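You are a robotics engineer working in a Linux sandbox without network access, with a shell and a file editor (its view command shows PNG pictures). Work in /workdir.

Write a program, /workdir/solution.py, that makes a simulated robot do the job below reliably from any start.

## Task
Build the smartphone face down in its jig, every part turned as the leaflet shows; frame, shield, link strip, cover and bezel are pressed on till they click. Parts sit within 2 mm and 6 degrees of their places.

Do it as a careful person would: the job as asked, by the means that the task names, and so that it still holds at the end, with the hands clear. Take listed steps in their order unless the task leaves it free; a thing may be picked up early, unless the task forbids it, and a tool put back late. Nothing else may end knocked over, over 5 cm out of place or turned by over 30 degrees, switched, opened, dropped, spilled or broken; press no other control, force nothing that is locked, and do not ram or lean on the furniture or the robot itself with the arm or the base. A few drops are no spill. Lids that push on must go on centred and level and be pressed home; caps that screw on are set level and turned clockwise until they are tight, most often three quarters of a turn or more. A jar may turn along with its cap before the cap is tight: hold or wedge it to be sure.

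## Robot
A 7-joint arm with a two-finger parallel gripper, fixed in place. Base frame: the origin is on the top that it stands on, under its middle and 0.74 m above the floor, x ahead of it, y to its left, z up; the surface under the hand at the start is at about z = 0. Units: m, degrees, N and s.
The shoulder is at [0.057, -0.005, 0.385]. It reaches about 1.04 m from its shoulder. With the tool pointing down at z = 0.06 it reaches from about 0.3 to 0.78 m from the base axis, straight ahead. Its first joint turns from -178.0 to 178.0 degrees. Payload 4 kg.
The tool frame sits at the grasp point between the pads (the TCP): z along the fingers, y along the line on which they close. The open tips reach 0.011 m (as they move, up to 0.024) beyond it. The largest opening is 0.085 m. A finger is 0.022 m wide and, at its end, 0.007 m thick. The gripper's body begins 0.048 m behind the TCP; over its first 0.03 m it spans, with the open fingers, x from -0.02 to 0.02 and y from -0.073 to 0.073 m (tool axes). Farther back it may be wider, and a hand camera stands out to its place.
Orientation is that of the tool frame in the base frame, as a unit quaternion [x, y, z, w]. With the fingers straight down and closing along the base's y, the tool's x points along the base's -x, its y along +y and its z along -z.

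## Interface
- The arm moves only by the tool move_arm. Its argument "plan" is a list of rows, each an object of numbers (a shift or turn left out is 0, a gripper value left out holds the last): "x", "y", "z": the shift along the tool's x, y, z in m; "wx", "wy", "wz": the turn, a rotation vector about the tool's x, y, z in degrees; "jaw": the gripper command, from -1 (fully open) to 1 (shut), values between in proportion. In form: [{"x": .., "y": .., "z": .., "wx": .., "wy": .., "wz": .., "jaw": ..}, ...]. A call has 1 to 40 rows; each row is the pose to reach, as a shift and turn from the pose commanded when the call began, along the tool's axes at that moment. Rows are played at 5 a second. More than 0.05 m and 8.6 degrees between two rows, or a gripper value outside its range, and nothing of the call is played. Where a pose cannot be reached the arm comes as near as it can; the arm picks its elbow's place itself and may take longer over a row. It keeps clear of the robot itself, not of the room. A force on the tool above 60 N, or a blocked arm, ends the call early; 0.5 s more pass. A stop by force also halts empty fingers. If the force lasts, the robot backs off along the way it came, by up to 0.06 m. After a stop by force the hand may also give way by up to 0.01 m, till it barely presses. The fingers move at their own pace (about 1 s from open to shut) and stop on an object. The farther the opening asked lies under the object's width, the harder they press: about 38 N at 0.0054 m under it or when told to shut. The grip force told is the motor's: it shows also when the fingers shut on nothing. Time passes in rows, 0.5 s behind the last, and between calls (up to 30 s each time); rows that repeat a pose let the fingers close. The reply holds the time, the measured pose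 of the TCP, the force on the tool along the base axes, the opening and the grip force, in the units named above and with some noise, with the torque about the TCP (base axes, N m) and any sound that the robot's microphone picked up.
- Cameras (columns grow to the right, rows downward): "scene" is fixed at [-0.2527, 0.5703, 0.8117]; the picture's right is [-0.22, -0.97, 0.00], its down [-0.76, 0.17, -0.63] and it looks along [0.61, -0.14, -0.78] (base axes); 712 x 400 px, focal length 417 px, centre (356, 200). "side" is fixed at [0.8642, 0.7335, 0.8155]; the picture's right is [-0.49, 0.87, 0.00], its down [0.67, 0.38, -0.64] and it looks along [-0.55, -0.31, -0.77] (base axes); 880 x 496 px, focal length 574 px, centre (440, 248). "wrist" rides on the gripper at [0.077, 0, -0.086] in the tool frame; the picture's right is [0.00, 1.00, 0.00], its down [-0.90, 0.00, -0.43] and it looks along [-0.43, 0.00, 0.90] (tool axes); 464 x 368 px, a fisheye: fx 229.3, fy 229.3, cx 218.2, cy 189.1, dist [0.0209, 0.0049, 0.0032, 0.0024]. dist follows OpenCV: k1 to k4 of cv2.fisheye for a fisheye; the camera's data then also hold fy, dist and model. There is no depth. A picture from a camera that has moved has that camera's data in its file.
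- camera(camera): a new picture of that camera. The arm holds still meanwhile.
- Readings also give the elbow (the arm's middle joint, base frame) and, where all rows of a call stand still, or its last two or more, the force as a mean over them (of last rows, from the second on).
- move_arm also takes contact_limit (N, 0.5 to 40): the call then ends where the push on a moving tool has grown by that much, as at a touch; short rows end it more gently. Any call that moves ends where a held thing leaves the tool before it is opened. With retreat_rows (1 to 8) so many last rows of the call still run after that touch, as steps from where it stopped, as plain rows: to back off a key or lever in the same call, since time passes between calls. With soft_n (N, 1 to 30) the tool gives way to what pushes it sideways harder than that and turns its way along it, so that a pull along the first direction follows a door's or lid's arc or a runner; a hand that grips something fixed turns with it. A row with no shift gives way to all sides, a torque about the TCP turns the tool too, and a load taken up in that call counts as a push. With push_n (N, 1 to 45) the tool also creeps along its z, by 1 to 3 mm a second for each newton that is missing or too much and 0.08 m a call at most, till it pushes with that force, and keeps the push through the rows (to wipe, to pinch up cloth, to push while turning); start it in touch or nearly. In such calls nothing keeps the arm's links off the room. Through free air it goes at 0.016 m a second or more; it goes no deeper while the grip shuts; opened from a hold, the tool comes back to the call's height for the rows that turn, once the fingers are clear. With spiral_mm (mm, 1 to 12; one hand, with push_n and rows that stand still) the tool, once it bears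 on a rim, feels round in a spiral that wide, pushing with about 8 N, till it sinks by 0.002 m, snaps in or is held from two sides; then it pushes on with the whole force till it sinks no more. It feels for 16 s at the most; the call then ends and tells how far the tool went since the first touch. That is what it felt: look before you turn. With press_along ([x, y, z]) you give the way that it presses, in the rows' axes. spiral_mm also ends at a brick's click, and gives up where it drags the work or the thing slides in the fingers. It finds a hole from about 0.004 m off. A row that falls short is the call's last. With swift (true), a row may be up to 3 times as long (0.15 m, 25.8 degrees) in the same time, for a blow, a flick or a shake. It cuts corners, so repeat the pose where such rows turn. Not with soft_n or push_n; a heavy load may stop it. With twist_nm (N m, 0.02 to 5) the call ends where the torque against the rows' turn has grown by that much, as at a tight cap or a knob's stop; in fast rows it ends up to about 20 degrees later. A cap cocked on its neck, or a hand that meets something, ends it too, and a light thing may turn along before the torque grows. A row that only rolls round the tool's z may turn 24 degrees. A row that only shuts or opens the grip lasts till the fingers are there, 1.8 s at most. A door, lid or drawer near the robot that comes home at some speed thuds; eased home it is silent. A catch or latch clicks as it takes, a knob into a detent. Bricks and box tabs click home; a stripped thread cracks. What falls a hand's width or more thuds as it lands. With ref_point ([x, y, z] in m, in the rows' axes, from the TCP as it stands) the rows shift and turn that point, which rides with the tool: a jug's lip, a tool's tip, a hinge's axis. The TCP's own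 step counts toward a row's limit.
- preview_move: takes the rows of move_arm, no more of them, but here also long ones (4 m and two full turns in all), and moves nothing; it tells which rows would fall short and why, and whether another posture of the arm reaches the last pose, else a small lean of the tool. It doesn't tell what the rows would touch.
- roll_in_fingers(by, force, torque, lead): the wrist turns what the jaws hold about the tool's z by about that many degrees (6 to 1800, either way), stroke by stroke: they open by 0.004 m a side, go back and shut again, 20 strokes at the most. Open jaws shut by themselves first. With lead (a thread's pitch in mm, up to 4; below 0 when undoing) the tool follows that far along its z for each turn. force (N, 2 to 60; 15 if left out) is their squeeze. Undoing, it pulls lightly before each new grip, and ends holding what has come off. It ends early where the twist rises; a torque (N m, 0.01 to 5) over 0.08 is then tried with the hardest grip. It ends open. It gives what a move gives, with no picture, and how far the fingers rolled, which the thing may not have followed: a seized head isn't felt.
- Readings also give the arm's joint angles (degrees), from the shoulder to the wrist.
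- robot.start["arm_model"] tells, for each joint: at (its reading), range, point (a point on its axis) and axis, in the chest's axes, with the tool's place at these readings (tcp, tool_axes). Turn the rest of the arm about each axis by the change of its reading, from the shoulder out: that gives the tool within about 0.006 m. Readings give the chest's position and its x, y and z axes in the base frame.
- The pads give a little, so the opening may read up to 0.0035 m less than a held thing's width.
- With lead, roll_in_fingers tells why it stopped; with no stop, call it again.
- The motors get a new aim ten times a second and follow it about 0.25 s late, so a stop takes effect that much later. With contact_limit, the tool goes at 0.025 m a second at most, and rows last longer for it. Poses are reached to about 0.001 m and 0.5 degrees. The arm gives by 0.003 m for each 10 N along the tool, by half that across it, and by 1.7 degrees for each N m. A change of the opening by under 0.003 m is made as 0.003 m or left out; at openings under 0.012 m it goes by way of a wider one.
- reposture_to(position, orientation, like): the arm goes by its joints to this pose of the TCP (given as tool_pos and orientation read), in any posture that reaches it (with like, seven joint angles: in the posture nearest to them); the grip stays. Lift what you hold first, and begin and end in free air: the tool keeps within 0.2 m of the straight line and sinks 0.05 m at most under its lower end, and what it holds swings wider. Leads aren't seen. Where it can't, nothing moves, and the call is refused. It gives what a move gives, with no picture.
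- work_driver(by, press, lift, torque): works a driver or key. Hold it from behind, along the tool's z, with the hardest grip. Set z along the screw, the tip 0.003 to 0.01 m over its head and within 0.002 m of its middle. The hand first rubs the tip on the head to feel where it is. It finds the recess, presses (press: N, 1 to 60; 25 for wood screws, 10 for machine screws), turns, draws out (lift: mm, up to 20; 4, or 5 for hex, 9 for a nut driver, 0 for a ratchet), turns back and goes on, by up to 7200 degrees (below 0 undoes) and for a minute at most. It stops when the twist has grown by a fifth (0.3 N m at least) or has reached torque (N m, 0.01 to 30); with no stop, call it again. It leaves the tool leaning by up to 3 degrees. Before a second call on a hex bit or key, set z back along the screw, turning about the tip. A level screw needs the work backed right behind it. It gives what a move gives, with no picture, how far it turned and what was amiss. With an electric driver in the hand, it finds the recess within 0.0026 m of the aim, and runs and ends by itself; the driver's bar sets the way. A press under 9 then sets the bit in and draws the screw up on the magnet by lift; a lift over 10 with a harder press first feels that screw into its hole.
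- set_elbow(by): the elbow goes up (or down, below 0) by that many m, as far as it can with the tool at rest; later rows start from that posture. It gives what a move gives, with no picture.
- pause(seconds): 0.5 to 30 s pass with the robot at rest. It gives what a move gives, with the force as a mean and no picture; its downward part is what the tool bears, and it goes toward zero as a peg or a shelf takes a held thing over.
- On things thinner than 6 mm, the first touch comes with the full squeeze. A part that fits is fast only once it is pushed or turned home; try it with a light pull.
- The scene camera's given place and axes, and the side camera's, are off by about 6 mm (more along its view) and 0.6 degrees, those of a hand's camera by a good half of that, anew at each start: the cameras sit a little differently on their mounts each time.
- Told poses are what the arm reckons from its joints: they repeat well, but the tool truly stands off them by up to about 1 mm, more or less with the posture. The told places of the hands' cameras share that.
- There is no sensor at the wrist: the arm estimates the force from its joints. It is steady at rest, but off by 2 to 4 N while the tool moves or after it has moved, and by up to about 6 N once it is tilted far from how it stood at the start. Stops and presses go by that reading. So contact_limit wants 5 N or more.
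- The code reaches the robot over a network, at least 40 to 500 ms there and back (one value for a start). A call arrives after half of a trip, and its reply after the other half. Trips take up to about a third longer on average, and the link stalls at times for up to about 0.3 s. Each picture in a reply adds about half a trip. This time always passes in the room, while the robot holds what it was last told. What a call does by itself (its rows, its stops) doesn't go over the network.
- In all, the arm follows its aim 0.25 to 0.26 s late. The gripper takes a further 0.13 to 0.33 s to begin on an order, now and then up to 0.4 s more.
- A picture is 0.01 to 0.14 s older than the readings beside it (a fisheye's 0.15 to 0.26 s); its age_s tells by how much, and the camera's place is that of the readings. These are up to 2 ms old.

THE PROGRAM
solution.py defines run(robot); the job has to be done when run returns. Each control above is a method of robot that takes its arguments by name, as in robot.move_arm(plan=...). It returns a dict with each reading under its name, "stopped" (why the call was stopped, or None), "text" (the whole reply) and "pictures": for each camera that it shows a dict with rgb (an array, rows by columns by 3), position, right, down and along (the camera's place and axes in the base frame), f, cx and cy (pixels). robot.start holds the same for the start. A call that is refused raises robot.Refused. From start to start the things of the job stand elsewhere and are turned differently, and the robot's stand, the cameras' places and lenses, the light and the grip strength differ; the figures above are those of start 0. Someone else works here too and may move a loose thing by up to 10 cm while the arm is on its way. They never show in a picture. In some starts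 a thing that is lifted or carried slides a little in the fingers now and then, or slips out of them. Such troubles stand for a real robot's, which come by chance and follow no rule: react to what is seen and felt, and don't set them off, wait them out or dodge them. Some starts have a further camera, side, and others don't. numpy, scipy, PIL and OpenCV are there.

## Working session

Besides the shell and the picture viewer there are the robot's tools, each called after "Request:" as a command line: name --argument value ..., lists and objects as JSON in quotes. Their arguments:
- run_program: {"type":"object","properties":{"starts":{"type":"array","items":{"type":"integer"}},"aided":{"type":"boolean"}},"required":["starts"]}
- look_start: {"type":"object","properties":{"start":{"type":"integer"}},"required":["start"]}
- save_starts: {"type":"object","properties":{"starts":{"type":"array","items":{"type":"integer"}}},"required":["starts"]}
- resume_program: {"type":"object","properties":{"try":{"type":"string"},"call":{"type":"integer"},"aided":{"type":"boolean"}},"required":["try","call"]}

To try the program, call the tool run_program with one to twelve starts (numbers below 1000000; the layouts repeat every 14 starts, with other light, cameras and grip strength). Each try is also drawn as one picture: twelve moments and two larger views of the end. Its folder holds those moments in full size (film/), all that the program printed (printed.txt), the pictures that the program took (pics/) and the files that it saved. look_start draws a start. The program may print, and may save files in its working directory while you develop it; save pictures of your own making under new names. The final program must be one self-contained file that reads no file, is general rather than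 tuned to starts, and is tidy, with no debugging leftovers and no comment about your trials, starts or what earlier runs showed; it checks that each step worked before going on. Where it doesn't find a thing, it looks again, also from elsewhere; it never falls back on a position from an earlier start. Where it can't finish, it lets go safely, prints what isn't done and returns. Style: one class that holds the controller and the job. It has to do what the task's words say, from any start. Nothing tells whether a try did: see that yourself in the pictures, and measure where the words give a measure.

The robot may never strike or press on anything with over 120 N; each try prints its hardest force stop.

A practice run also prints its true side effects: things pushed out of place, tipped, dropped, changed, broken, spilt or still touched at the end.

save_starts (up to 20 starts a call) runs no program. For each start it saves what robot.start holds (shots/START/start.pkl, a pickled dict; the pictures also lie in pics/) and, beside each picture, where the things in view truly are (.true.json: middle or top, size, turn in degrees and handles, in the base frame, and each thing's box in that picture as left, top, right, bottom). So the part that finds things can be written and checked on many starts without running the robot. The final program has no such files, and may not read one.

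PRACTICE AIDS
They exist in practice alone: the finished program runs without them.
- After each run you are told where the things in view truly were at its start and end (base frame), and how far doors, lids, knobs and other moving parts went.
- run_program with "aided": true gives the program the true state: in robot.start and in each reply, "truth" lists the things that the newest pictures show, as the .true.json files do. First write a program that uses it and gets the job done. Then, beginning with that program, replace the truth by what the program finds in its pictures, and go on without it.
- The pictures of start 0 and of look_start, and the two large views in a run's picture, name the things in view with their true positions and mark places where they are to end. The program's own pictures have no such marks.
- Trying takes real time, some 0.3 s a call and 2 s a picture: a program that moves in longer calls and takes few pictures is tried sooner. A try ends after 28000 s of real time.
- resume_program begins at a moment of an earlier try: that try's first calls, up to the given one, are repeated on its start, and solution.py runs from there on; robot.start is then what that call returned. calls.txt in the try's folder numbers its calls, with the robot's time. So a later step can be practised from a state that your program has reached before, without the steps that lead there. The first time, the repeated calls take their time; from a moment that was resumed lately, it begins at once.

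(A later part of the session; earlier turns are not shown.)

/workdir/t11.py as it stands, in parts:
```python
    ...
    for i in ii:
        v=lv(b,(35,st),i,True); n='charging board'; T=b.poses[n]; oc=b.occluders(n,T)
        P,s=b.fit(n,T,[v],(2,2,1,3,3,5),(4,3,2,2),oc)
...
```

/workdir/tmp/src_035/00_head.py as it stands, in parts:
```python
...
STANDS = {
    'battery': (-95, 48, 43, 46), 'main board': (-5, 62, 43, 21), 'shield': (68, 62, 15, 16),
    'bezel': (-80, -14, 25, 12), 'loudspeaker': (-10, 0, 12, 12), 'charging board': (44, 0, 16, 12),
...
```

```bash
cd /workdir; python3 gs.py 35 "r['name'] in ('battery','charging board','main board','shield','frame','cover')" | awk '{$1=$1};1' | sed 's/the fingers missed.*/MISS/; s/charging board/chg/; s/main board/mb/' | cut -c1-110
```

```text
035:15 408 battery z 7.8 bite 1.2 w52.1 off 0 p 0 r 0 at-0.13 cl-0.81 dy-0.28 dW -3.3 F 1.4 MISS
035:15 427 battery z 7.8 bite 1.2 w52.1 off 0 p 0 r 0 at 0.39 cl 0.15 dy-0.48 dW 0.4 F 11.8 SLIP+2 move
035:15 447 battery z 8.8 bite 1.2 w52.1 off 2 p 10 r 0 at 0.35 cl-0.78 dy-0.09 dW -3.3 F 0.2 MISS
035:15 467 battery z 8.2 bite 1.2 w52.1 off 2 p -10 r 0 at-0.10 cl-0.31 dy-0.18 dW 0.4 F 9.4 SLIP+3 repo
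035:15 498 battery z 7.8 bite 1.2 w52.1 off 2 p 10 r 0 at 0.21 cl 0.10 dy 0.03 dW 0.4 F 10.3 ok
035:16 524 battery z 0.5 bite 1.2 w52.1 off 0 p 0 r 0 at-0.24 cl-0.34 dy-0.02 dW 0.3 F 9.8 ok
035:17 460 battery z -0.1 bite 1.2 w52.1 off 0 p 0 r 0 at 0.06 cl-0.04 dy 0.15 dW 0.3 F 7.5 ok
035:18 475 battery z 5.8 bite 1.2 w52.1 off 0 p 0 r 0 at-0.40 cl-0.02 dy-0.45 dW 0.3 F 12.6 ok
035:19 506 battery z 8.1 bite 1.2 w52.1 off 0 p 0 r 0 at-0.20 cl-0.96 dy 0.13 dW -3.7 F 1.2 MISS
035:19 525 battery z 8.7 bite 1.2 w52.1 off 0 p 0 r 0 at-0.12 cl-0.47 dy-0.56 dW 0.3 F 12.6 ok
035:21 694 battery z 7.2 bite 1.2 w52.1 off 0 p 0 r 0 at-0.29 cl-3.43 dy 0.70 dW -4.1 F 0.3 MISS
035:21 718 battery z 7.2 bite 1.2 w52.1 off 0 p 0 r 0 at 0.66 cl 0.66 dy-0.03 dW 0.3 F 12.4 ok
035:22 502 battery z 6.3 bite 1.2 w54.7 off 3 p 10 r 0 at-0.14 cl-0.26 dy-0.33 dW 0.4 F 10.4 the battery has s
035:22 536 battery z 12.2 bite 1.2 w52.1 off 0 p 0 r 0 at 0.73 cl 0.64 dy 0.35 dW 0.5 F 10.9 ok
035:24 782 battery z 9.8 bite 1.2 w52.1 off 11 p 0 r 0 at 0.15 cl 0.15 dy-0.20 dW 0.3 F 13.1 ok
035:25 490 battery z 11.4 bite 1.2 w52.1 off 0 p 0 r 0 at 0.17 cl 0.17 dy-0.04 dW 0.4 F 7.5 ok
035:27 456 battery z 0.2 bite 1.2 w52.1 off 0 p 0 r 0 at 0.16 cl 0.36 dy 0.06 dW -3.6 F 0.0 MISS
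035:27 493 battery z 0.2 bite 1.2 w52.1 off 0 p 0 r 0 at 0.26 cl 0.16 dy-0.19 dW 0.2 F 10.4 SLIP+3 repo
035:27 518 battery z 8.1 bite 1.2 w54.7 off 3 p 10 r 0 at 0.28 cl 0.09 dy-0.47 dW 0.5 F 13.4 ok
035:27 581 battery z 25.9 bite 1.2 w52.1 off 2 p 10 r 0 at 0.23 cl-0.85 dy 0.45 dW 0.2 F 9.5 ok
035:28 515 battery z -0.3 bite 1.2 w52.1 off 0 p 0 r 0 at 0.06 cl-0.04 dy-0.05 dW 0.3 F 7.8 ok
035:15 200 chg z 10.9 bite 1.2 w14.8 off 0 p 0 r 0 at 0.43 cl 0.43 dy 0.10 dW 0.7 F 12.3 ok
035:16 287 chg z 11.5 bite 1.2 w14.8 off 0 p 0 r 0 at 0.53 cl 0.53 dy-0.24 dW 0.9 F 12.5 ok
035:17 214 chg z 10.9 bite 1.2 w14.8 off 2 p 0 r 0 at-0.37 cl-0.37 dy-0.12 dW 0.8 F 10.0 ok
035:18 196 chg z 11.0 bite 1.2 w14.8 off 0 p 0 r 0 at 0.33 cl 0.23 dy 0.39 dW 0.8 F 15.0 SLIP+2 move
035:18 219 chg z 11.0 bite 1.2 w14.8 off 0 p 0 r 0 at-0.37 cl-0.37 dy 0.69 dW 0.8 F 12.8 ok
035:19 234 chg z 10.5 bite 1.2 w14.8 off 0 p 0 r 0 at 0.63 cl 0.63 dy 0.26 dW 0.4 F 15.6 ok
035:21 259 chg z 10.9 bite 1.2 w14.8 off 0 p 0 r 0 at-0.27 cl-3.47 dy-0.09 dW -4.4 F 0.0 MISS
035:21 285 chg z 10.9 bite 1.2 w14.8 off 0 p 0 r 0 at-0.07 cl-0.17 dy 0.17 dW 0.8 F 15.6 SLIP+2 move
035:21 365 chg z 10.9 bite 1.2 w14.8 off 0 p -10 r 0 at-0.19 cl-0.09 dy 0.14 dW 0.4 F 14.4 ok
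035:21 429 chg z 27.5 bite 1.2 w14.8 off 0 p 10 r 0 at-0.27 cl-1.24 dy-0.50 dW -4.0 F 0.1 MISS
035:22 207 chg z 10.9 bite 1.2 w14.8 off 0 p 0 r 0 at-0.17 cl-0.17 dy 0.20 dW 0.3 F 11.1 the charging board ha
035:22 240 chg z 10.9 bite 1.2 w14.8 off 0 p 0 r 0 at 0.24 cl 0.24 dy 0.22 dW 0.7 F 13.5 ok
035:24 564 chg z 11.4 bite 1.2 w14.8 off 0 p 0 r 0 at 0.13 cl 0.13 dy 0.09 dW 0.4 F 12.0 ok
035:25 198 chg z 11.4 bite 1.2 w14.8 off 0 p 0 r 0 at-0.37 cl-3.37 dy 0.44 dW -3.6 F 0.0 MISS
035:25 221 chg z 11.4 bite 1.2 w14.8 off 0 p 0 r 0 at 0.13 cl 0.03 dy 0.19 dW 0.8 F 10.6 ok
035:27 221 chg z 11.2 bite 1.2 w14.8 off 0 p 0 r 0 at-0.07 cl-0.17 dy 0.54 dW 0.3 F 13.5 ok
035:28 212 chg z 10.7 bite 1.2 w14.8 off 0 p 0 r 0 at-0.07 cl-0.07 dy 0.08 dW 0.9 F 7.8 ok
035:21 324 chg z 6.9 bite 2.0 w20.1 off 2 p -10 r 0 at 0.26 cl 0.20 dy-0.14 dW 0.3 F 17.8 ok
035:19 1004 cover z 3.5 bite-0.1 w60.0 off 27 p 40 r 8 at 0.06 cl 0.19 dy-0.33 dW 0.4 F 9.1 ok
035:16 953 cover z 3.6 bite 2.5 w60.0 off 2 p 40 r 4 at-0.29 cl-0.66 dy 0.60 dW 0.5 F 11.7 ok
035:19 1035 cover z 10.5 bite 3.0 w60.0 off 13 p 0 r 0 at-0.33 cl-0.53 dy 0.22 dW 0.0 F 16.5 ok
035:28 884 cover z 3.7 bite 3.0 w60.0 off 13 p 0 r 0 at-0.13 cl-0.33 dy 0.00 dW -0.1 F 7.7 ok
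035:21 1138 cover z 3.9 bite 3.1 w60.0 off 23 p 10 r 3 at-0.10 cl 0.02 dy 0.21 dW 0.1 F 14.4 ok
035:24 1228 cover z 4.4 bite 3.1 w60.0 off 8 p 20 r 3 at 0.38 cl-0.42 dy 0.41 dW 0.4 F 12.4 ok
035:25 878 cover z 4.4 bite 3.1 w60.0 off 10 p 10 r 3 at 0.20 cl-0.19 dy-0.08 dW 0.1 F 8.6 ok
035:27 914 cover z 4.2 bite 3.1 w60.0 off 33 p 20 r 3 at-0.38 cl-0.47 dy 0.29 dW 0.5 F 13.1 ok
035:15 819 cover z 3.9 bite 3.2 w60.0 off 11 p 30 r 4 at 0.12 cl-0.53 dy-0.11 dW -0.1 F 12.4 ok
035:17 1001 cover z 3.9 bite 3.2 w60.0 off 24 p 30 r 4 at 0.37 cl 0.13 dy-0.36 dW 0.4 F 9.7 ok
035:18 810 cover z 4.0 bite 3.3 w60.0 off 2 p 40 r 4 at-0.21 cl-0.40 dy 0.42 dW 0.0 F 13.4 ok
035:22 1318 cover z 3.9 bite 3.3 w60.0 off 10 p 10 r 0 at-0.42 cl-0.52 dy 0.37 dW 0.1 F 11.5 ok
035:27 897 cover z 4.2 bite 4.0 w60.0 off 11 p 30 r 0 at 0.09 cl-0.12 dy 0.02 dW 0.0 F 13.7 SLIP+2 move
035:25 99 frame z 12.7 bite 0.6 w60.0 off 25 p 0 r 0 at-0.19 cl-0.59 dy-0.03 dW 0.1 F 6.6 ok
035:15 99 frame z 14.0 bite 1.2 w60.0 off 21 p 20 r 0 at 0.16 cl-0.20 dy 0.26 dW -0.1 F 8.3 ok
035:16 186 frame z 11.5 bite 1.2 w60.0 off 5 p 20 r 0 at 0.31 cl 0.11 dy 0.26 dW -0.1 F 9.1 ok
035:17 112 frame z 12.4 bite 1.2 w60.0 off 35 p -10 r 0 at-0.26 cl-1.34 dy-0.55 dW 0.0 F 7.3 ok
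035:18 98 frame z 11.0 bite 1.2 w60.0 off 23 p -10 r 0 at-0.02 cl 0.20 dy 0.01 dW 0.0 F 8.9 ok
035:19 133 frame z 10.9 bite 1.2 w60.0 off 15 p -10 r 0 at 0.16 cl-0.09 dy-0.15 dW 0.0 F 12.1 ok
035:21 157 frame z 12.0 bite 1.2 w60.0 off 15 p 10 r 0 at 0.00 cl-0.27 dy 0.40 dW 0.1 F 8.9 ok
035:22 99 frame z 12.7 bite 1.2 w60.0 off 15 p -10 r 0 at 0.05 cl-0.15 dy-0.25 dW 0.1 F 8.4 ok
035:24 446 frame z 12.8 bite 1.2 w60.0 off 0 p 0 r 0 at 0.09 cl-0.41 dy-0.09 dW 0.0 F 9.6 SLIP+3 repo
035:24 464 frame z 11.4 bite 1.2 w60.0 off 23 p 10 r 0 at-0.09 cl-0.28 dy 0.13 dW 0.0 F 9.5 ok
035:27 117 frame z 12.9 bite 1.2 w60.0 off 15 p 10 r 0 at-0.06 cl-0.94 dy 0.05 dW 0.0 F 7.1 ok
035:28 103 frame z 12.2 bite 1.2 w60.0 off 13 p 0 r 0 at 0.39 cl 0.29 dy-0.07 dW -0.1 F 6.9 ok
035:27 820 mb z 31.8 bite 1.1 w52.3 off 0 p 0 r 0 at 0.39 cl 0.29 dy-0.20 dW 0.0 F 8.9 ok
035:15 760 mb z 30.4 bite 1.2 w52.3 off 3 p 0 r 0 at 0.12 cl 0.12 dy-0.29 dW 0.6 F 11.5 ok
035:16 826 mb z 30.7 bite 1.2 w52.3 off 0 p 0 r 0 at-0.21 cl-0.31 dy-0.02 dW 0.1 F 9.3 ok
035:17 742 mb z 30.9 bite 1.2 w52.3 off 0 p 0 r 0 at-0.05 cl-0.15 dy 0.48 dW 0.1 F 7.4 SLIP+1 move
035:17 758 mb z 30.9 bite 1.2 w52.3 off 0 p 0 r 0 at-0.45 cl-0.45 dy 0.07 dW 0.1 F 6.7 ok
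035:18 705 mb z 30.7 bite 1.2 w52.3 off 3 p 0 r 0 at-0.22 cl-0.32 dy 0.09 dW 0.1 F 9.7 ok
035:19 756 mb z 29.3 bite 1.2 w52.3 off 0 p 0 r 0 at-0.15 cl-0.35 dy-0.26 dW 0.1 F 12.0 ok
035:21 1003 mb z 30.0 bite 1.2 w52.3 off 0 p 0 r 0 at-0.44 cl-0.54 dy 0.10 dW 0.1 F 12.4 ok
035:22 756 mb z 30.4 bite 1.2 w52.3 off 0 p 0 r 0 at 0.67 cl 0.27 dy 0.26 dW 0.3 F 10.3 ok
035:24 1089 mb z 31.9 bite 1.2 w52.3 off 0 p 0 r 0 at 0.29 cl 0.19 dy 0.06 dW 0.1 F 10.0 ok
035:25 763 mb z 31.5 bite 1.2 w52.3 off 0 p 0 r 0 at-0.30 cl-0.30 dy 0.05 dW 0.2 F 6.3 ok
035:28 769 mb z 31.4 bite 1.2 w52.3 off 0 p 0 r 0 at-0.07 cl-0.17 dy 0.10 dW 0.1 F 7.2 ok
035:15 543 mb z 10.9 bite 2.0 w26.2 off 0 p 0 r 0 at-0.14 cl-0.14 dy 0.02 dW 0.1 F 12.5 ok
035:16 582 mb z 11.5 bite 2.0 w52.3 off 0 p 0 r 0 at 0.23 cl 0.13 dy-0.33 dW 0.1 F 12.2 ok
035:17 508 mb z 10.9 bite 2.0 w26.2 off 3 p -20 r 0 at 0.55 cl 0.55 dy 0.51 dW 0.2 F 9.7 ok
035:18 526 mb z 11.0 bite 2.0 w52.3 off 0 p 0 r 0 at-0.37 cl-0.37 dy-0.01 dW 0.1 F 15.1 ok
035:19 578 mb z 10.5 bite 2.0 w52.3 off 0 p 0 r 0 at 0.13 cl 0.03 dy 0.25 dW 0.1 F 16.1 ok
035:21 762 mb z 10.9 bite 2.0 w26.2 off 0 p 0 r 0 at 0.26 cl 0.26 dy 0.22 dW 0.2 F 15.3 ok
035:22 587 mb z 10.9 bite 2.0 w26.2 off 0 p 0 r 0 at-0.24 cl-0.34 dy-0.04 dW 0.1 F 13.6 ok
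035:24 841 mb z 11.4 bite 2.0 w52.3 off 8 p 0 r 0 at 0.03 cl-0.07 dy-0.04 dW 0.1 F 15.4 ok
035:25 547 mb z 11.4 bite 2.0 w52.3 off 2 p -10 r 0 at 0.18 cl 0.08 dy 0.09 dW 0.2 F 9.5 ok
035:27 644 mb z 11.2 bite 2.0 w26.2 off 0 p 0 r 0 at 0.36 cl 0.36 dy-0.26 dW 0.2 F 15.2 ok
035:28 562 mb z 10.7 bite 2.0 w26.2 off 0 p 0 r 0 at 0.16 cl 0.16 dy 0.51 dW 0.3 F 8.5 ok
035:25 644 shield z 3.6 bite 0.2 w18.5 off 13 p 60 r -0 at-0.08 cl-0.22 dy 0.00 dW 0.0 F 6.9 ok
035:16 620 shield z 11.5 bite 0.5 w19.5 off 0 p 0 r 0 at-0.50 cl-0.10 dy 0.07 dW -3.0 F 0.0 MISS
035:25 606 shield z 4.4 bite 0.5 w18.5 off 0 p 0 r 0 at-2.26 cl-2.46 dy 0.18 dW -3.4 F 0.3 MISS
035:104 116 shield z 12.0 bite 1.3 w18.5 off 5 p -20 r 3 at-0.35 cl-0.14 dy-0.43 dW -3.7 F 0.0 MISS
035:21 883 shield z 10.9 bite 1.4 w18.5 off 6 p -10 r 0 at-0.18 cl-0.15 dy 0.07 dW 0.0 F 12.1 ok
035:16 645 shield z 9.8 bite 1.7 w18.5 off 3 p 20 r 0 at-0.34 cl-0.34 dy 0.10 dW 0.3 F 13.1 ok
035:17 565 shield z 9.3 bite 1.8 w18.5 off 6 p 40 r -0 at 0.23 cl 0.09 dy-0.30 dW -0.1 F 9.8 ok
035:15 595 shield z 10.8 bite 2.0 w19.5 off 3 p 0 r 0 at-4.80 cl-4.70 dy 0.28 dW -4.7 F 0.0 MISS
035:15 638 shield z 10.8 bite 2.0 w19.5 off 5 p 0 r 0 at-0.40 cl 0.20 dy-0.17 dW 0.1 F 12.0 ok
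035:18 578 shield z 11.0 bite 2.0 w19.5 off 2 p 0 r 0 at 0.10 cl 0.10 dy 0.31 dW 0.1 F 15.1 ok
035:19 630 shield z 10.5 bite 2.0 w19.5 off 2 p 0 r 0 at-0.10 cl-0.10 dy 0.03 dW 0.1 F 18.8 ok
035:22 637 shield z 8.2 bite 2.0 w18.5 off 5 p 20 r 0 at 0.11 cl 0.11 dy 0.01 dW -0.1 F 14.1 ok
035:24 897 shield z 11.4 bite 2.0 w19.5 off 3 p -30 r 0 at-0.01 cl-0.06 dy-0.25 dW 0.3 F 13.1 ok
035:24 927 shield z 35.4 bite 2.0 w19.5 off 2 p -10 r 0 at-0.05 cl-0.97 dy-0.05 dW 0.3 F 15.3 ok
035:27 695 shield z 9.5 bite 2.0 w18.5 off 2 p -10 r 0 at-0.36 cl-0.24 dy 0.09 dW 0.0 F 13.3 ok
035:28 620 shield z 10.7 bite 2.0 w19.5 off 2 p 0 r 0 at 0.10 cl 0.10 dy-0.24 dW 0.1 F 8.4 ok
035:104 194 shield z 15.7 bite 2.7 w18.5 off 0 p 0 r 0 at 0.07 cl-0.23 dy-0.64 dW -6.0 F 0.0 MISS
223
```

```bash
cd /workdir; cat e_g.py
```

```text
def trial(b,name,turn,lift,squeeze,pitch,play=PLAY):
    w,l=b.models[name]['shape'][0,2:4]; width=w if turn%2 else l
    hold=b.shifted(b.hold_pose(width,turn*np.pi/2,0,pitch*DEG),(0,0,lift*MM))
    if abs(b.spin_of(b.poses[name]@hold)-b.joints[6])>1.7: hold=b.pose(turn=(0,0,np.pi))@hold
    b.open_to(width+play)
    b.glide(b.lifted(b.poses[name]@hold)) if np.linalg.norm(b.gap(b.tool,b.poses[name]@hold)[1])<.3 and np.linalg.norm(b.gap(b.tool,b.poses[name]@hold)[0])<.08 else b.travel(b.poses[name]@hold)
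    v=b.picture(); pose,share=b.fit(name,b.poses[name],[v],(6,6,.02,.05,.05,6),(10,8,6,4,3,2,2))
    if share<.4: b.open_to(.085); b.locate(name); return
    b.place(name,pose); tool=pose@hold
    b.glide(b.shifted(tool,(0,0,.008)),step=.012); b.glide(tool,step=2*MM,rest=3)
    if lift>-1: b.settle(tool,.5*MM,1)
    z0=b.tool[2,3]-tool[2,3]+lift*MM; b.open_to(width-squeeze*MM); z1=b.tool[2,3]-tool[2,3]+lift*MM
    s=f'TRIAL {name} lift {lift} sq {squeeze} p {pitch} play {play*1e3:.0f} z0 {z0/MM:.2f} z1 {z1/MM:.2f} dW {(b.width-width)/MM:.1f} F {b.reply["gripper_force"]} Fz {b.force[2]:.1f}'
    if b.reply['gripper_force']<2: b.log(s,'MISS'); b.open_to(width+play); b.rise(); return
    a=b.aim; stage='lift'
    b.held,b.held_width,b.grip=name,b.width,np.linalg.inv(b.tool)@pose
    try:
        up=b.shifted(b.tool,(0,0,.006)); b.glide(up,step=.003); stage='shake'; F1=b.reply['gripper_force']
        b.follow([up@b.pose(p) for p in [(.025,0,0),(-.025,0,0),(0,.025,0),(0,-.025,0),(0,0,-.03),(0,0,0),(0,0,0),(0,0,0)]]); 
        b.log(s,'F1',F1,'F2',b.reply['gripper_force'],'dW2',round((b.width-width)/MM,1),'OK')
        b.glide(b.shifted(up,(0,0,-.006)),step=.002); b.held=None; b.open_to(width+play); b.poses[name]=pose
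    except Trouble: b.log(s,'SLIP',stage); b.astray.clear(); b.poses[name]=pose; b.open_to(width+play)
    b.rise()
def run(robot):
    b=Dev.make(robot,STATE)
    rng=np.random.default_rng(int(robot.start['pictures']['wrist']['rgb'].sum()))
    try:
        b.prepare()
        spot=b.poses['jig']@b.pose((0,-.14,0),(0,0,np.pi/2))
        for name in ('display','battery','charging board'):
            b.open_to(.085); views=b.locate(name)
            if name!='charging board':
                for k in range(4):
                    try:
                        plan=b.plan_move(name,[(spot,0),(spot@b.pose(turn=(0,0,np.pi)),0)]); b.carry(name,plan,views); break
                    except Trouble: b.let_go(); b.open_to(.085); views=b.locate(name)
                b.open_to(.085); b.locate(name); b.poses[name][2,3]=b.table
            if name=='display': T=[(1,l,s,p) for l in (0,-1.5,-3.5) for s in (1.3,2,3,5) for p in (0,10)]; n=16
            elif name=='battery': T=[(1,l,s,0) for l in (.5,1.5,2,2.6) for s in (2,2.8,3.5,5)]; n=10
            else: T=[(0,l,s,0) for l in (-.3,.4,1.1,1.7) for s in (2,2.8,3.5,5)]; n=10
            for i in rng.permutation(len(T))[:n]:
                try: trial(b,name,*T[i])
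                except Trouble as e: b.log('trouble',e); b.let_go()
            if name=='display':
                try:
                    b.open_to(.085); b.locate(name); b.slide(name,b.shifted(b.poses[name],b.poses['jig'][:3,0]*.0)) if 0 else None
                except Trouble: pass
                spot=b.poses['large tray']@b.pose((0,0,.011))
                spot=b.poses['jig']@b.pose((.13,-.15,0),(0,0,0))
    except Exception: print(traceback.format_exc()[-700:])
```

```bash
cd /workdir; for s in 15 18 22 25; do grep "TRIAL display" runs/036_start$s/log.txt | sed "s/.*TRIAL display/$s/; s/play 8//" ; done | sort -k7,7n -k3,3n -k5,5n | cut -c1-120; python3 gs.py 33,34,35 "r['name']=='display'" | awk '{$1=$1};1' | sed 's/the fingers missed.*/MISS/; s/display //' | cut -c1-100
```

```text
15 lift -3.5 sq 1.3 p 0  z0 -1.89 z1 0.51 dW -0.1 F 3.0 Fz 4.1 SLIP lift
18 lift -3.5 sq 1.3 p 0  z0 -1.88 z1 0.12 dW 0.0 F 4.0 Fz 7.2 SLIP lift
22 lift -3.5 sq 1.3 p 0  z0 7.01 z1 11.61 dW 4.1 F 12.5 Fz 32.0 SLIP lift
25 lift -3.5 sq 1.3 p 0  z0 -1.69 z1 0.21 dW 0.1 F 4.9 Fz 5.9 SLIP lift
15 lift -3.5 sq 2 p 0  z0 -1.59 z1 0.51 dW -0.1 F 5.8 Fz 5.0 SLIP lift
22 lift -3.5 sq 2 p 0  z0 6.13 z1 12.03 dW 2.3 F 13.3 Fz 33.0 SLIP lift
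25 lift -3.5 sq 2 p 0  z0 -1.89 z1 0.41 dW 0.1 F 5.2 Fz 5.0 SLIP lift
18 lift -3.5 sq 3 p 0  z0 4.66 z1 4.66 dW -3.2 F 0.1 Fz -1.6 MISS
15 lift -3.5 sq 5 p 0  z0 -1.78 z1 0.52 dW -0.1 F 19.5 Fz 4.5 SLIP lift
25 lift -3.5 sq 5 p 0  z0 -1.89 z1 0.51 dW 0.1 F 15.0 Fz 5.6 SLIP lift
18 lift -1.5 sq 1.3 p 0  z0 -1.25 z1 0.25 dW 0.0 F 3.9 Fz 1.9 SLIP lift
22 lift -1.5 sq 1.3 p 0  z0 8.92 z1 12.22 dW 2.3 F 11.5 Fz 25.4 SLIP lift
25 lift -1.5 sq 1.3 p 0  z0 -1.80 z1 0.60 dW 0.1 F 2.9 Fz 1.2 SLIP lift
22 lift -1.5 sq 2 p 0  z0 8.33 z1 12.23 dW 2.3 F 11.6 Fz 28.0 SLIP lift
25 lift -1.5 sq 2 p 0  z0 -0.99 z1 0.61 dW 0.1 F 4.5 Fz 2.0 SLIP lift
15 lift -1.5 sq 3 p 0  z0 -1.39 z1 0.71 dW -0.1 F 9.0 Fz 1.3 SLIP lift
18 lift -1.5 sq 3 p 0  z0 6.05 z1 6.05 dW -2.4 F 0.0 Fz -0.4 MISS
22 lift -1.5 sq 3 p 0  z0 8.53 z1 12.33 dW 1.2 F 11.9 Fz 27.2 SLIP lift
25 lift -1.5 sq 3 p 0  z0 -1.90 z1 0.20 dW 0.1 F 7.9 Fz 2.2 SLIP lift
15 lift -1.5 sq 5 p 0  z0 -1.49 z1 0.71 dW -0.1 F 20.4 Fz 0.3 SLIP lift
18 lift -1.5 sq 5 p 0  z0 -1.36 z1 1.24 dW -0.3 F 20.4 Fz 2.3 SLIP lift
22 lift -1.5 sq 5 p 0  z0 8.83 z1 12.73 dW -1.0 F 12.8 Fz 28.5 SLIP lift
15 lift 0 sq 1.3 p 0  z0 -0.49 z1 0.41 dW -0.1 F 2.1 Fz 1.1 SLIP lift
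18 lift 0 sq 1.3 p 0  z0 0.12 z1 0.32 dW 0.0 F 3.8 Fz -0.1 SLIP lift
22 lift 0 sq 1.3 p 0  z0 5.63 z1 0.53 dW 0.5 F 5.2 Fz 20.6 SLIP lift
25 lift 0 sq 1.3 p 0  z0 0.00 z1 0.50 dW 0.1 F 11.5 Fz -0.3 SLIP lift
15 lift 0 sq 2 p 0  z0 0.31 z1 0.41 dW -0.1 F 6.3 Fz 0.5 SLIP lift
22 lift 0 sq 2 p 0  z0 0.22 z1 0.52 dW 0.1 F 8.2 Fz 2.6 SLIP lift
25 lift 0 sq 2 p 0  z0 -0.08 z1 0.72 dW 0.1 F 4.8 Fz -0.1 SLIP lift
15 lift 0 sq 3 p 0  z0 1.71 z1 2.41 dW -0.8 F 4.8 Fz 0.0 SLIP lift
18 lift 0 sq 3 p 0  z0 0.13 z1 0.43 dW 0.0 F 12.1 Fz -0.4 SLIP lift
22 lift 0 sq 3 p 0  z0 -0.38 z1 0.92 dW -0.2 F 7.6 Fz 1.9 SLIP lift
25 lift 0 sq 3 p 0  z0 2.10 z1 2.40 dW -1.2 F 2.6 Fz -1.1 SLIP lift
18 lift 0 sq 5 p 0  z0 1.33 z1 2.93 dW -1.5 F 12.5 Fz 1.2 SLIP lift
25 lift 0 sq 5 p 0  z0 0.01 z1 0.71 dW 0.1 F 13.9 Fz 0.5 SLIP lift
15 lift -3.5 sq 1.3 p 10  z0 -1.81 z1 0.59 dW -0.1 F 5.9 Fz 4.6 F1 4.7 F2 4.2 dW2 -0.1 OK
22 lift -3.5 sq 1.3 p 10  z0 7.79 z1 11.79 dW 3.4 F 11.9 Fz 30.1 SLIP lift
22 lift -3.5 sq 2 p 10  z0 7.90 z1 12.00 dW 2.3 F 11.9 Fz 30.9 SLIP lift
25 lift -3.5 sq 2 p 10  z0 -1.71 z1 0.29 dW 0.1 F 4.4 Fz 6.1 F1 2.9 F2 3.1 dW2 0.1 OK
15 lift -3.5 sq 3 p 10  z0 -1.71 z1 0.49 dW -0.1 F 11.4 Fz 5.7 F1 8.9 F2 9.4 dW2 -0.1 OK
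18 lift -3.5 sq 3 p 10  z0 4.03 z1 4.03 dW -3.2 F 0.1 Fz -0.6 MISS
15 lift -3.5 sq 5 p 10  z0 -1.92 z1 0.38 dW -0.1 F 23.0 Fz 6.6 F1 21.2 F2 21.4 dW2 -0.1 OK
18 lift -3.5 sq 5 p 10  z0 -1.99 z1 0.31 dW 0.0 F 20.4 Fz 4.5 F1 19.9 F2 18.8 dW2 0.0 OK
22 lift -3.5 sq 5 p 10  z0 -2.00 z1 0.20 dW 0.1 F 15.3 Fz 6.3 SLIP shake
18 lift -1.5 sq 1.3 p 10  z0 -1.28 z1 0.12 dW 0.0 F 2.7 Fz 0.5 F1 2.1 F2 1.8 dW2 0.0 OK
22 lift -1.5 sq 1.3 p 10  z0 8.80 z1 11.90 dW 3.4 F 12.1 Fz 28.0 SLIP lift
18 lift -1.5 sq 2 p 10  z0 -1.38 z1 0.12 dW 0.0 F 9.0 Fz 1.3 F1 7.0 F2 7.9 dW2 0.0 OK
25 lift -1.5 sq 2 p 10  z0 -1.53 z1 0.27 dW 0.1 F 5.2 Fz 0.9 F1 3.9 F2 3.7 dW2 0.1 OK
15 lift -1.5 sq 3 p 10  z0 -1.71 z1 0.49 dW -0.1 F 10.4 Fz -0.1 F1 9.3 F2 9.0 dW2 -0.1 OK
22 lift -1.5 sq 3 p 10  z0 -1.20 z1 0.30 dW 0.1 F 10.6 Fz 2.2 F1 9.2 F2 9.6 dW2 0.1 OK
25 lift -1.5 sq 3 p 10  z0 -1.63 z1 0.47 dW 0.1 F 7.5 Fz 0.7 F1 6.5 F2 6.7 dW2 0.1 OK
15 lift -1.5 sq 5 p 10  z0 -1.32 z1 0.48 dW -0.1 F 20.8 Fz 0.6 F1 20.0 F2 19.6 dW2 -0.1 OK
18 lift -1.5 sq 5 p 10  z0 4.60 z1 4.60 dW -4.4 F 0.0 Fz -0.0 MISS
25 lift -1.5 sq 5 p 10  z0 -1.62 z1 0.48 dW 0.1 F 14.7 Fz 0.8 F1 13.6 F2 14.2 dW2 0.1 OK
15 lift 0 sq 1.3 p 10  z0 -0.21 z1 0.49 dW -0.1 F 4.4 Fz 0.2 SLIP shake
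18 lift 0 sq 1.3 p 10  z0 0.51 z1 0.71 dW 0.0 F 3.6 Fz -0.6 F1 2.5 F2 2.5 dW2 0.0 OK
15 lift 0 sq 2 p 10  z0 0.29 z1 0.59 dW -0.1 F 6.6 Fz 1.1 F1 5.0 F2 4.9 dW2 -0.1 OK
18 lift 0 sq 2 p 10  z0 0.73 z1 2.13 dW -1.2 F 0.6 Fz -0.6 MISS
15 lift 0 sq 3 p 10  z0 0.18 z1 0.58 dW -0.1 F 11.3 Fz -0.5 F1 9.4 F2 10.2 dW2 -0.1 OK
18 lift 0 sq 3 p 10  z0 0.12 z1 0.42 dW 0.0 F 12.7 Fz -0.6 F1 10.7 F2 11.0 dW2 0.0 OK
25 lift 0 sq 3 p 10  z0 -0.52 z1 0.58 dW 0.1 F 7.3 Fz 0.4 F1 5.9 F2 5.6 dW2 0.1 OK
22 lift 0 sq 5 p 10  z0 6.49 z1 12.29 dW 1.2 F 15.9 Fz 39.7 SLIP lift
25 lift 0 sq 5 p 10  z0 -0.12 z1 1.08 dW 0.1 F 13.0 Fz 0.7 F1 13.2 F2 13.2 dW2 0.1 OK
035:24 114 z 8.4 bite-0.4 w60.0 off 9 p 60 r -12 at-0.07 cl-0.73 dy-0.31 dW -2.2 F 2.3 MISS
035:24 134 z 8.3 bite-0.1 w60.0 off 6 p 49 r -15 at 0.11 cl-2.66 dy-1.34 dW -2.2 F 0.1 MISS
035:104 394 z -0.3 bite 0.3 w60.0 off 0 p 0 r 0 at-0.11 cl-1.01 dy 0.21 dW -0.3 F 8.1 SLIP+1 move
035:104 377 z -0.3 bite 0.4 w60.0 off 0 p 0 r 0 at 0.38 cl-0.82 dy 0.11 dW 0.0 F 8.2 SLIP+1 move
035:24 155 z 7.7 bite 0.4 w60.0 off 29 p 58 r -19 at 0.32 cl-1.93 dy-0.20 dW -2.2 F 0.1 MISS
033:0 98 z -0.0 bite 0.6 w60.0 off 2 p 10 r 0 at 0.21 cl-0.58 dy-0.01 dW 0.0 F 14.3 ok
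034:2 92 z 10.9 bite 0.6 w60.0 off 3 p -10 r 0 at 0.12 cl-0.16 dy-0.13 dW 0.0 F 6.3 ok
033:0 66 z -0.0 bite 0.7 w60.0 off 0 p 0 r 0 at-0.69 cl-0.99 dy 0.12 dW -0.3 F 10.4 the display slip
033:0 83 z -0.0 bite 0.7 w60.0 off 0 p 0 r 0 at-0.19 cl-0.39 dy 0.16 dW 0.0 F 14.2 the display slipp
034:2 59 z 10.9 bite 0.7 w60.0 off 0 p 0 r 0 at 0.09 cl-1.01 dy 0.51 dW 0.0 F 5.3 SLIP+1 move
034:2 75 z 10.9 bite 0.7 w60.0 off 0 p 0 r 0 at 0.29 cl-0.71 dy-0.41 dW 0.0 F 6.1 SLIP+1 move
035:16 58 z 11.5 bite 0.7 w60.0 off 0 p 0 r 0 at 0.10 cl-0.80 dy 0.76 dW -0.1 F 8.7 SLIP+1 move
035:104 413 z -0.4 bite 0.8 w60.0 off 16 p 60 r -0 at-0.09 cl-0.39 dy-0.24 dW 0.0 F 8.5 SLIP+4 repo
035:24 319 z 0.4 bite 1.0 w60.0 off 6 p 50 r 0 at 0.27 cl 0.01 dy-0.26 dW 0.0 F 7.1 SLIP+1 move
035:24 405 z 0.4 bite 1.0 w60.0 off 6 p 50 r 0 at 0.11 cl-0.01 dy-0.14 dW 0.0 F 7.4 ok
035:24 176 z 0.4 bite 1.2 w60.0 off 16 p 60 r -0 at-0.01 cl-0.29 dy 0.30 dW 0.0 F 9.6 SLIP+1 move
035:24 194 z 0.4 bite 1.2 w60.0 off 16 p 60 r -0 at 0.04 cl-0.11 dy 0.21 dW 0.0 F 9.4 SLIP+2 move
035:24 215 z 0.4 bite 1.2 w60.0 off 16 p 60 r -0 at 0.69 cl 0.28 dy-0.79 dW 0.0 F 9.6 SLIP+2 move
035:24 235 z 0.4 bite 1.2 w60.0 off 4 p 60 r -0 at-0.70 cl-0.37 dy-0.09 dW 0.0 F 9.0 SLIP+1 move
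035:24 255 z 0.4 bite 1.2 w60.0 off 4 p 60 r -0 at-0.21 cl 0.38 dy 0.35 dW 0.0 F 9.3 SLIP+2 move
035:24 276 z 0.4 bite 1.2 w60.0 off 9 p 60 r -0 at-1.25 cl-4.27 dy 1.58 dW -4.5 F 1.1 MISS
035:24 298 z 0.4 bite 1.2 w60.0 off 9 p 60 r -0 at-1.51 cl-1.63 dy-0.36 dW -3.8 F 0.1 MISS
035:24 338 z 0.4 bite 1.2 w60.0 off 9 p 60 r -0 at-1.77 cl-2.56 dy 0.69 dW -0.3 F 9.2 SLIP+1 move
035:24 367 z 0.3 bite 1.2 w60.0 off 4 p 60 r -0 at-0.13 cl-0.14 dy-0.35 dW 0.0 F 9.6 SLIP+1 move
035:24 386 z 0.4 bite 1.2 w60.0 off 4 p 60 r -0 at-0.21 cl-0.39 dy-0.26 dW 0.0 F 9.8 SLIP+1 move
034:0 60 z 5.7 bite 1.3 w60.0 off 35 p -10 r 0 at-0.17 cl-0.39 dy-0.27 dW 0.0 F 14.1 ok
035:16 76 z 12.3 bite 1.3 w60.0 off 25 p 0 r 0 at 0.54 cl-0.56 dy 0.30 dW -0.1 F 9.1 SLIP+1 move
035:28 64 z 5.8 bite 1.4 w60.0 off 35 p -10 r 0 at 0.00 cl-0.19 dy-0.04 dW -0.1 F 6.1 ok
035:16 93 z 11.5 bite 1.5 w60.0 off 40 p -10 r 0 at-0.18 cl-0.20 dy 0.62 dW -0.1 F 9.2 ok
033:5 92 z 13.0 bite 2.0 w60.0 off 6 p -40 r 0 at-0.07 cl-0.52 dy 0.46 dW 0.0 F 13.1 the display sli
035:15 60 z 10.9 bite 2.4 w60.0 off 23 p -10 r 0 at 0.01 cl-0.68 dy-0.09 dW -0.1 F 12.2 ok
033:12 59 z 11.3 bite 3.0 w60.0 off 0 p 0 r 0 at-0.20 cl-0.40 dy-0.30 dW -0.2 F 12.1 ok
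033:6 60 z 6.6 bite 3.0 w60.0 off 0 p 0 r 0 at 0.20 cl 0.10 dy 0.05 dW 0.0 F 9.1 ok
033:8 60 z 10.0 bite 3.0 w60.0 off 11 p 0 r 0 at 0.08 cl-0.24 dy-0.14 dW 0.1 F 11.2 ok
033:9 74 z 11.9 bite 3.0 w60.0 off 2 p -20 r 0 at-0.34 cl-0.35 dy 0.15 dW 0.0 F 9.8 ok
034:12 59 z 11.1 bite 3.0 w60.0 off 0 p 0 r 0 at-0.01 cl-0.21 dy 0.18 dW -0.2 F 11.5 ok
034:5 126 z 23.3 bite 3.0 w60.0 off 0 p 0 r 0 at 0.09 cl-0.11 dy 0.06 dW 0.0 F 16.7 ok
035:17 60 z 10.9 bite 3.0 w60.0 off 0 p 0 r 0 at-0.11 cl-0.21 dy-0.06 dW 0.0 F 9.8 ok
035:21 88 z 10.9 bite 3.0 w60.0 off 25 p 0 r 0 at-0.02 cl-2.12 dy-1.15 dW 0.1 F 15.4 SLIP+1 move
035:21 104 z 10.9 bite 3.0 w60.0 off 25 p 0 r 0 at-0.12 cl-2.22 dy 1.05 dW 0.1 F 14.8 SLIP+1 move
035:22 60 z 10.1 bite 3.0 w60.0 off 13 p 0 r 0 at 0.03 cl-0.18 dy 0.32 dW 0.1 F 10.6 ok
035:24 60 z 11.4 bite 3.0 w60.0 off 0 p 0 r 0 at-0.11 cl-0.31 dy-0.21 dW 0.0 F 11.9 SLIP+3 repo
035:27 60 z 11.3 bite 3.0 w60.0 off 3 p -10 r 0 at 0.00 cl-0.30 dy 0.06 dW 0.0 F 13.5 SLIP+3 repo
035:27 77 z 11.2 bite 3.0 w60.0 off 13 p 0 r 0 at-0.02 cl-0.22 dy-0.27 dW 0.0 F 13.2 ok
034:4 59 z 7.6 bite 3.3 w60.0 off 23 p 10 r 0 at-0.19 cl-0.47 dy-0.06 dW 0.1 F 13.6 ok
035:16 119 z 11.5 bite 3.3 w60.0 off 3 p 10 r 0 at 0.55 cl 0.37 dy-0.09 dW -0.1 F 12.8 ok
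035:18 59 z 7.6 bite 3.3 w60.0 off 23 p 10 r 0 at-0.15 cl-0.34 dy-0.20 dW 0.0 F 12.7 ok
035:21 121 z 10.9 bite 3.3 w60.0 off 23 p 10 r 0 at-0.07 cl-0.58 dy 0.36 dW 0.1 F 15.8 ok
035:25 60 z 11.4 bite 3.3 w60.0 off 3 p -10 r 0 at-0.19 cl-0.40 dy 0.41 dW 0.1 F 9.4 ok
034:5 91 z 15.2 bite 3.4 w60.0 off 27 p 40 r 0 at 0.15 cl-0.38 dy 0.42 dW 0.0 F 13.2 SLIP+4 repo
035:19 91 z 13.3 bite 3.4 w60.0 off 15 p 40 r 0 at-0.00 cl-1.18 dy-0.71 dW 0.0 F 16.5 ok
372
```

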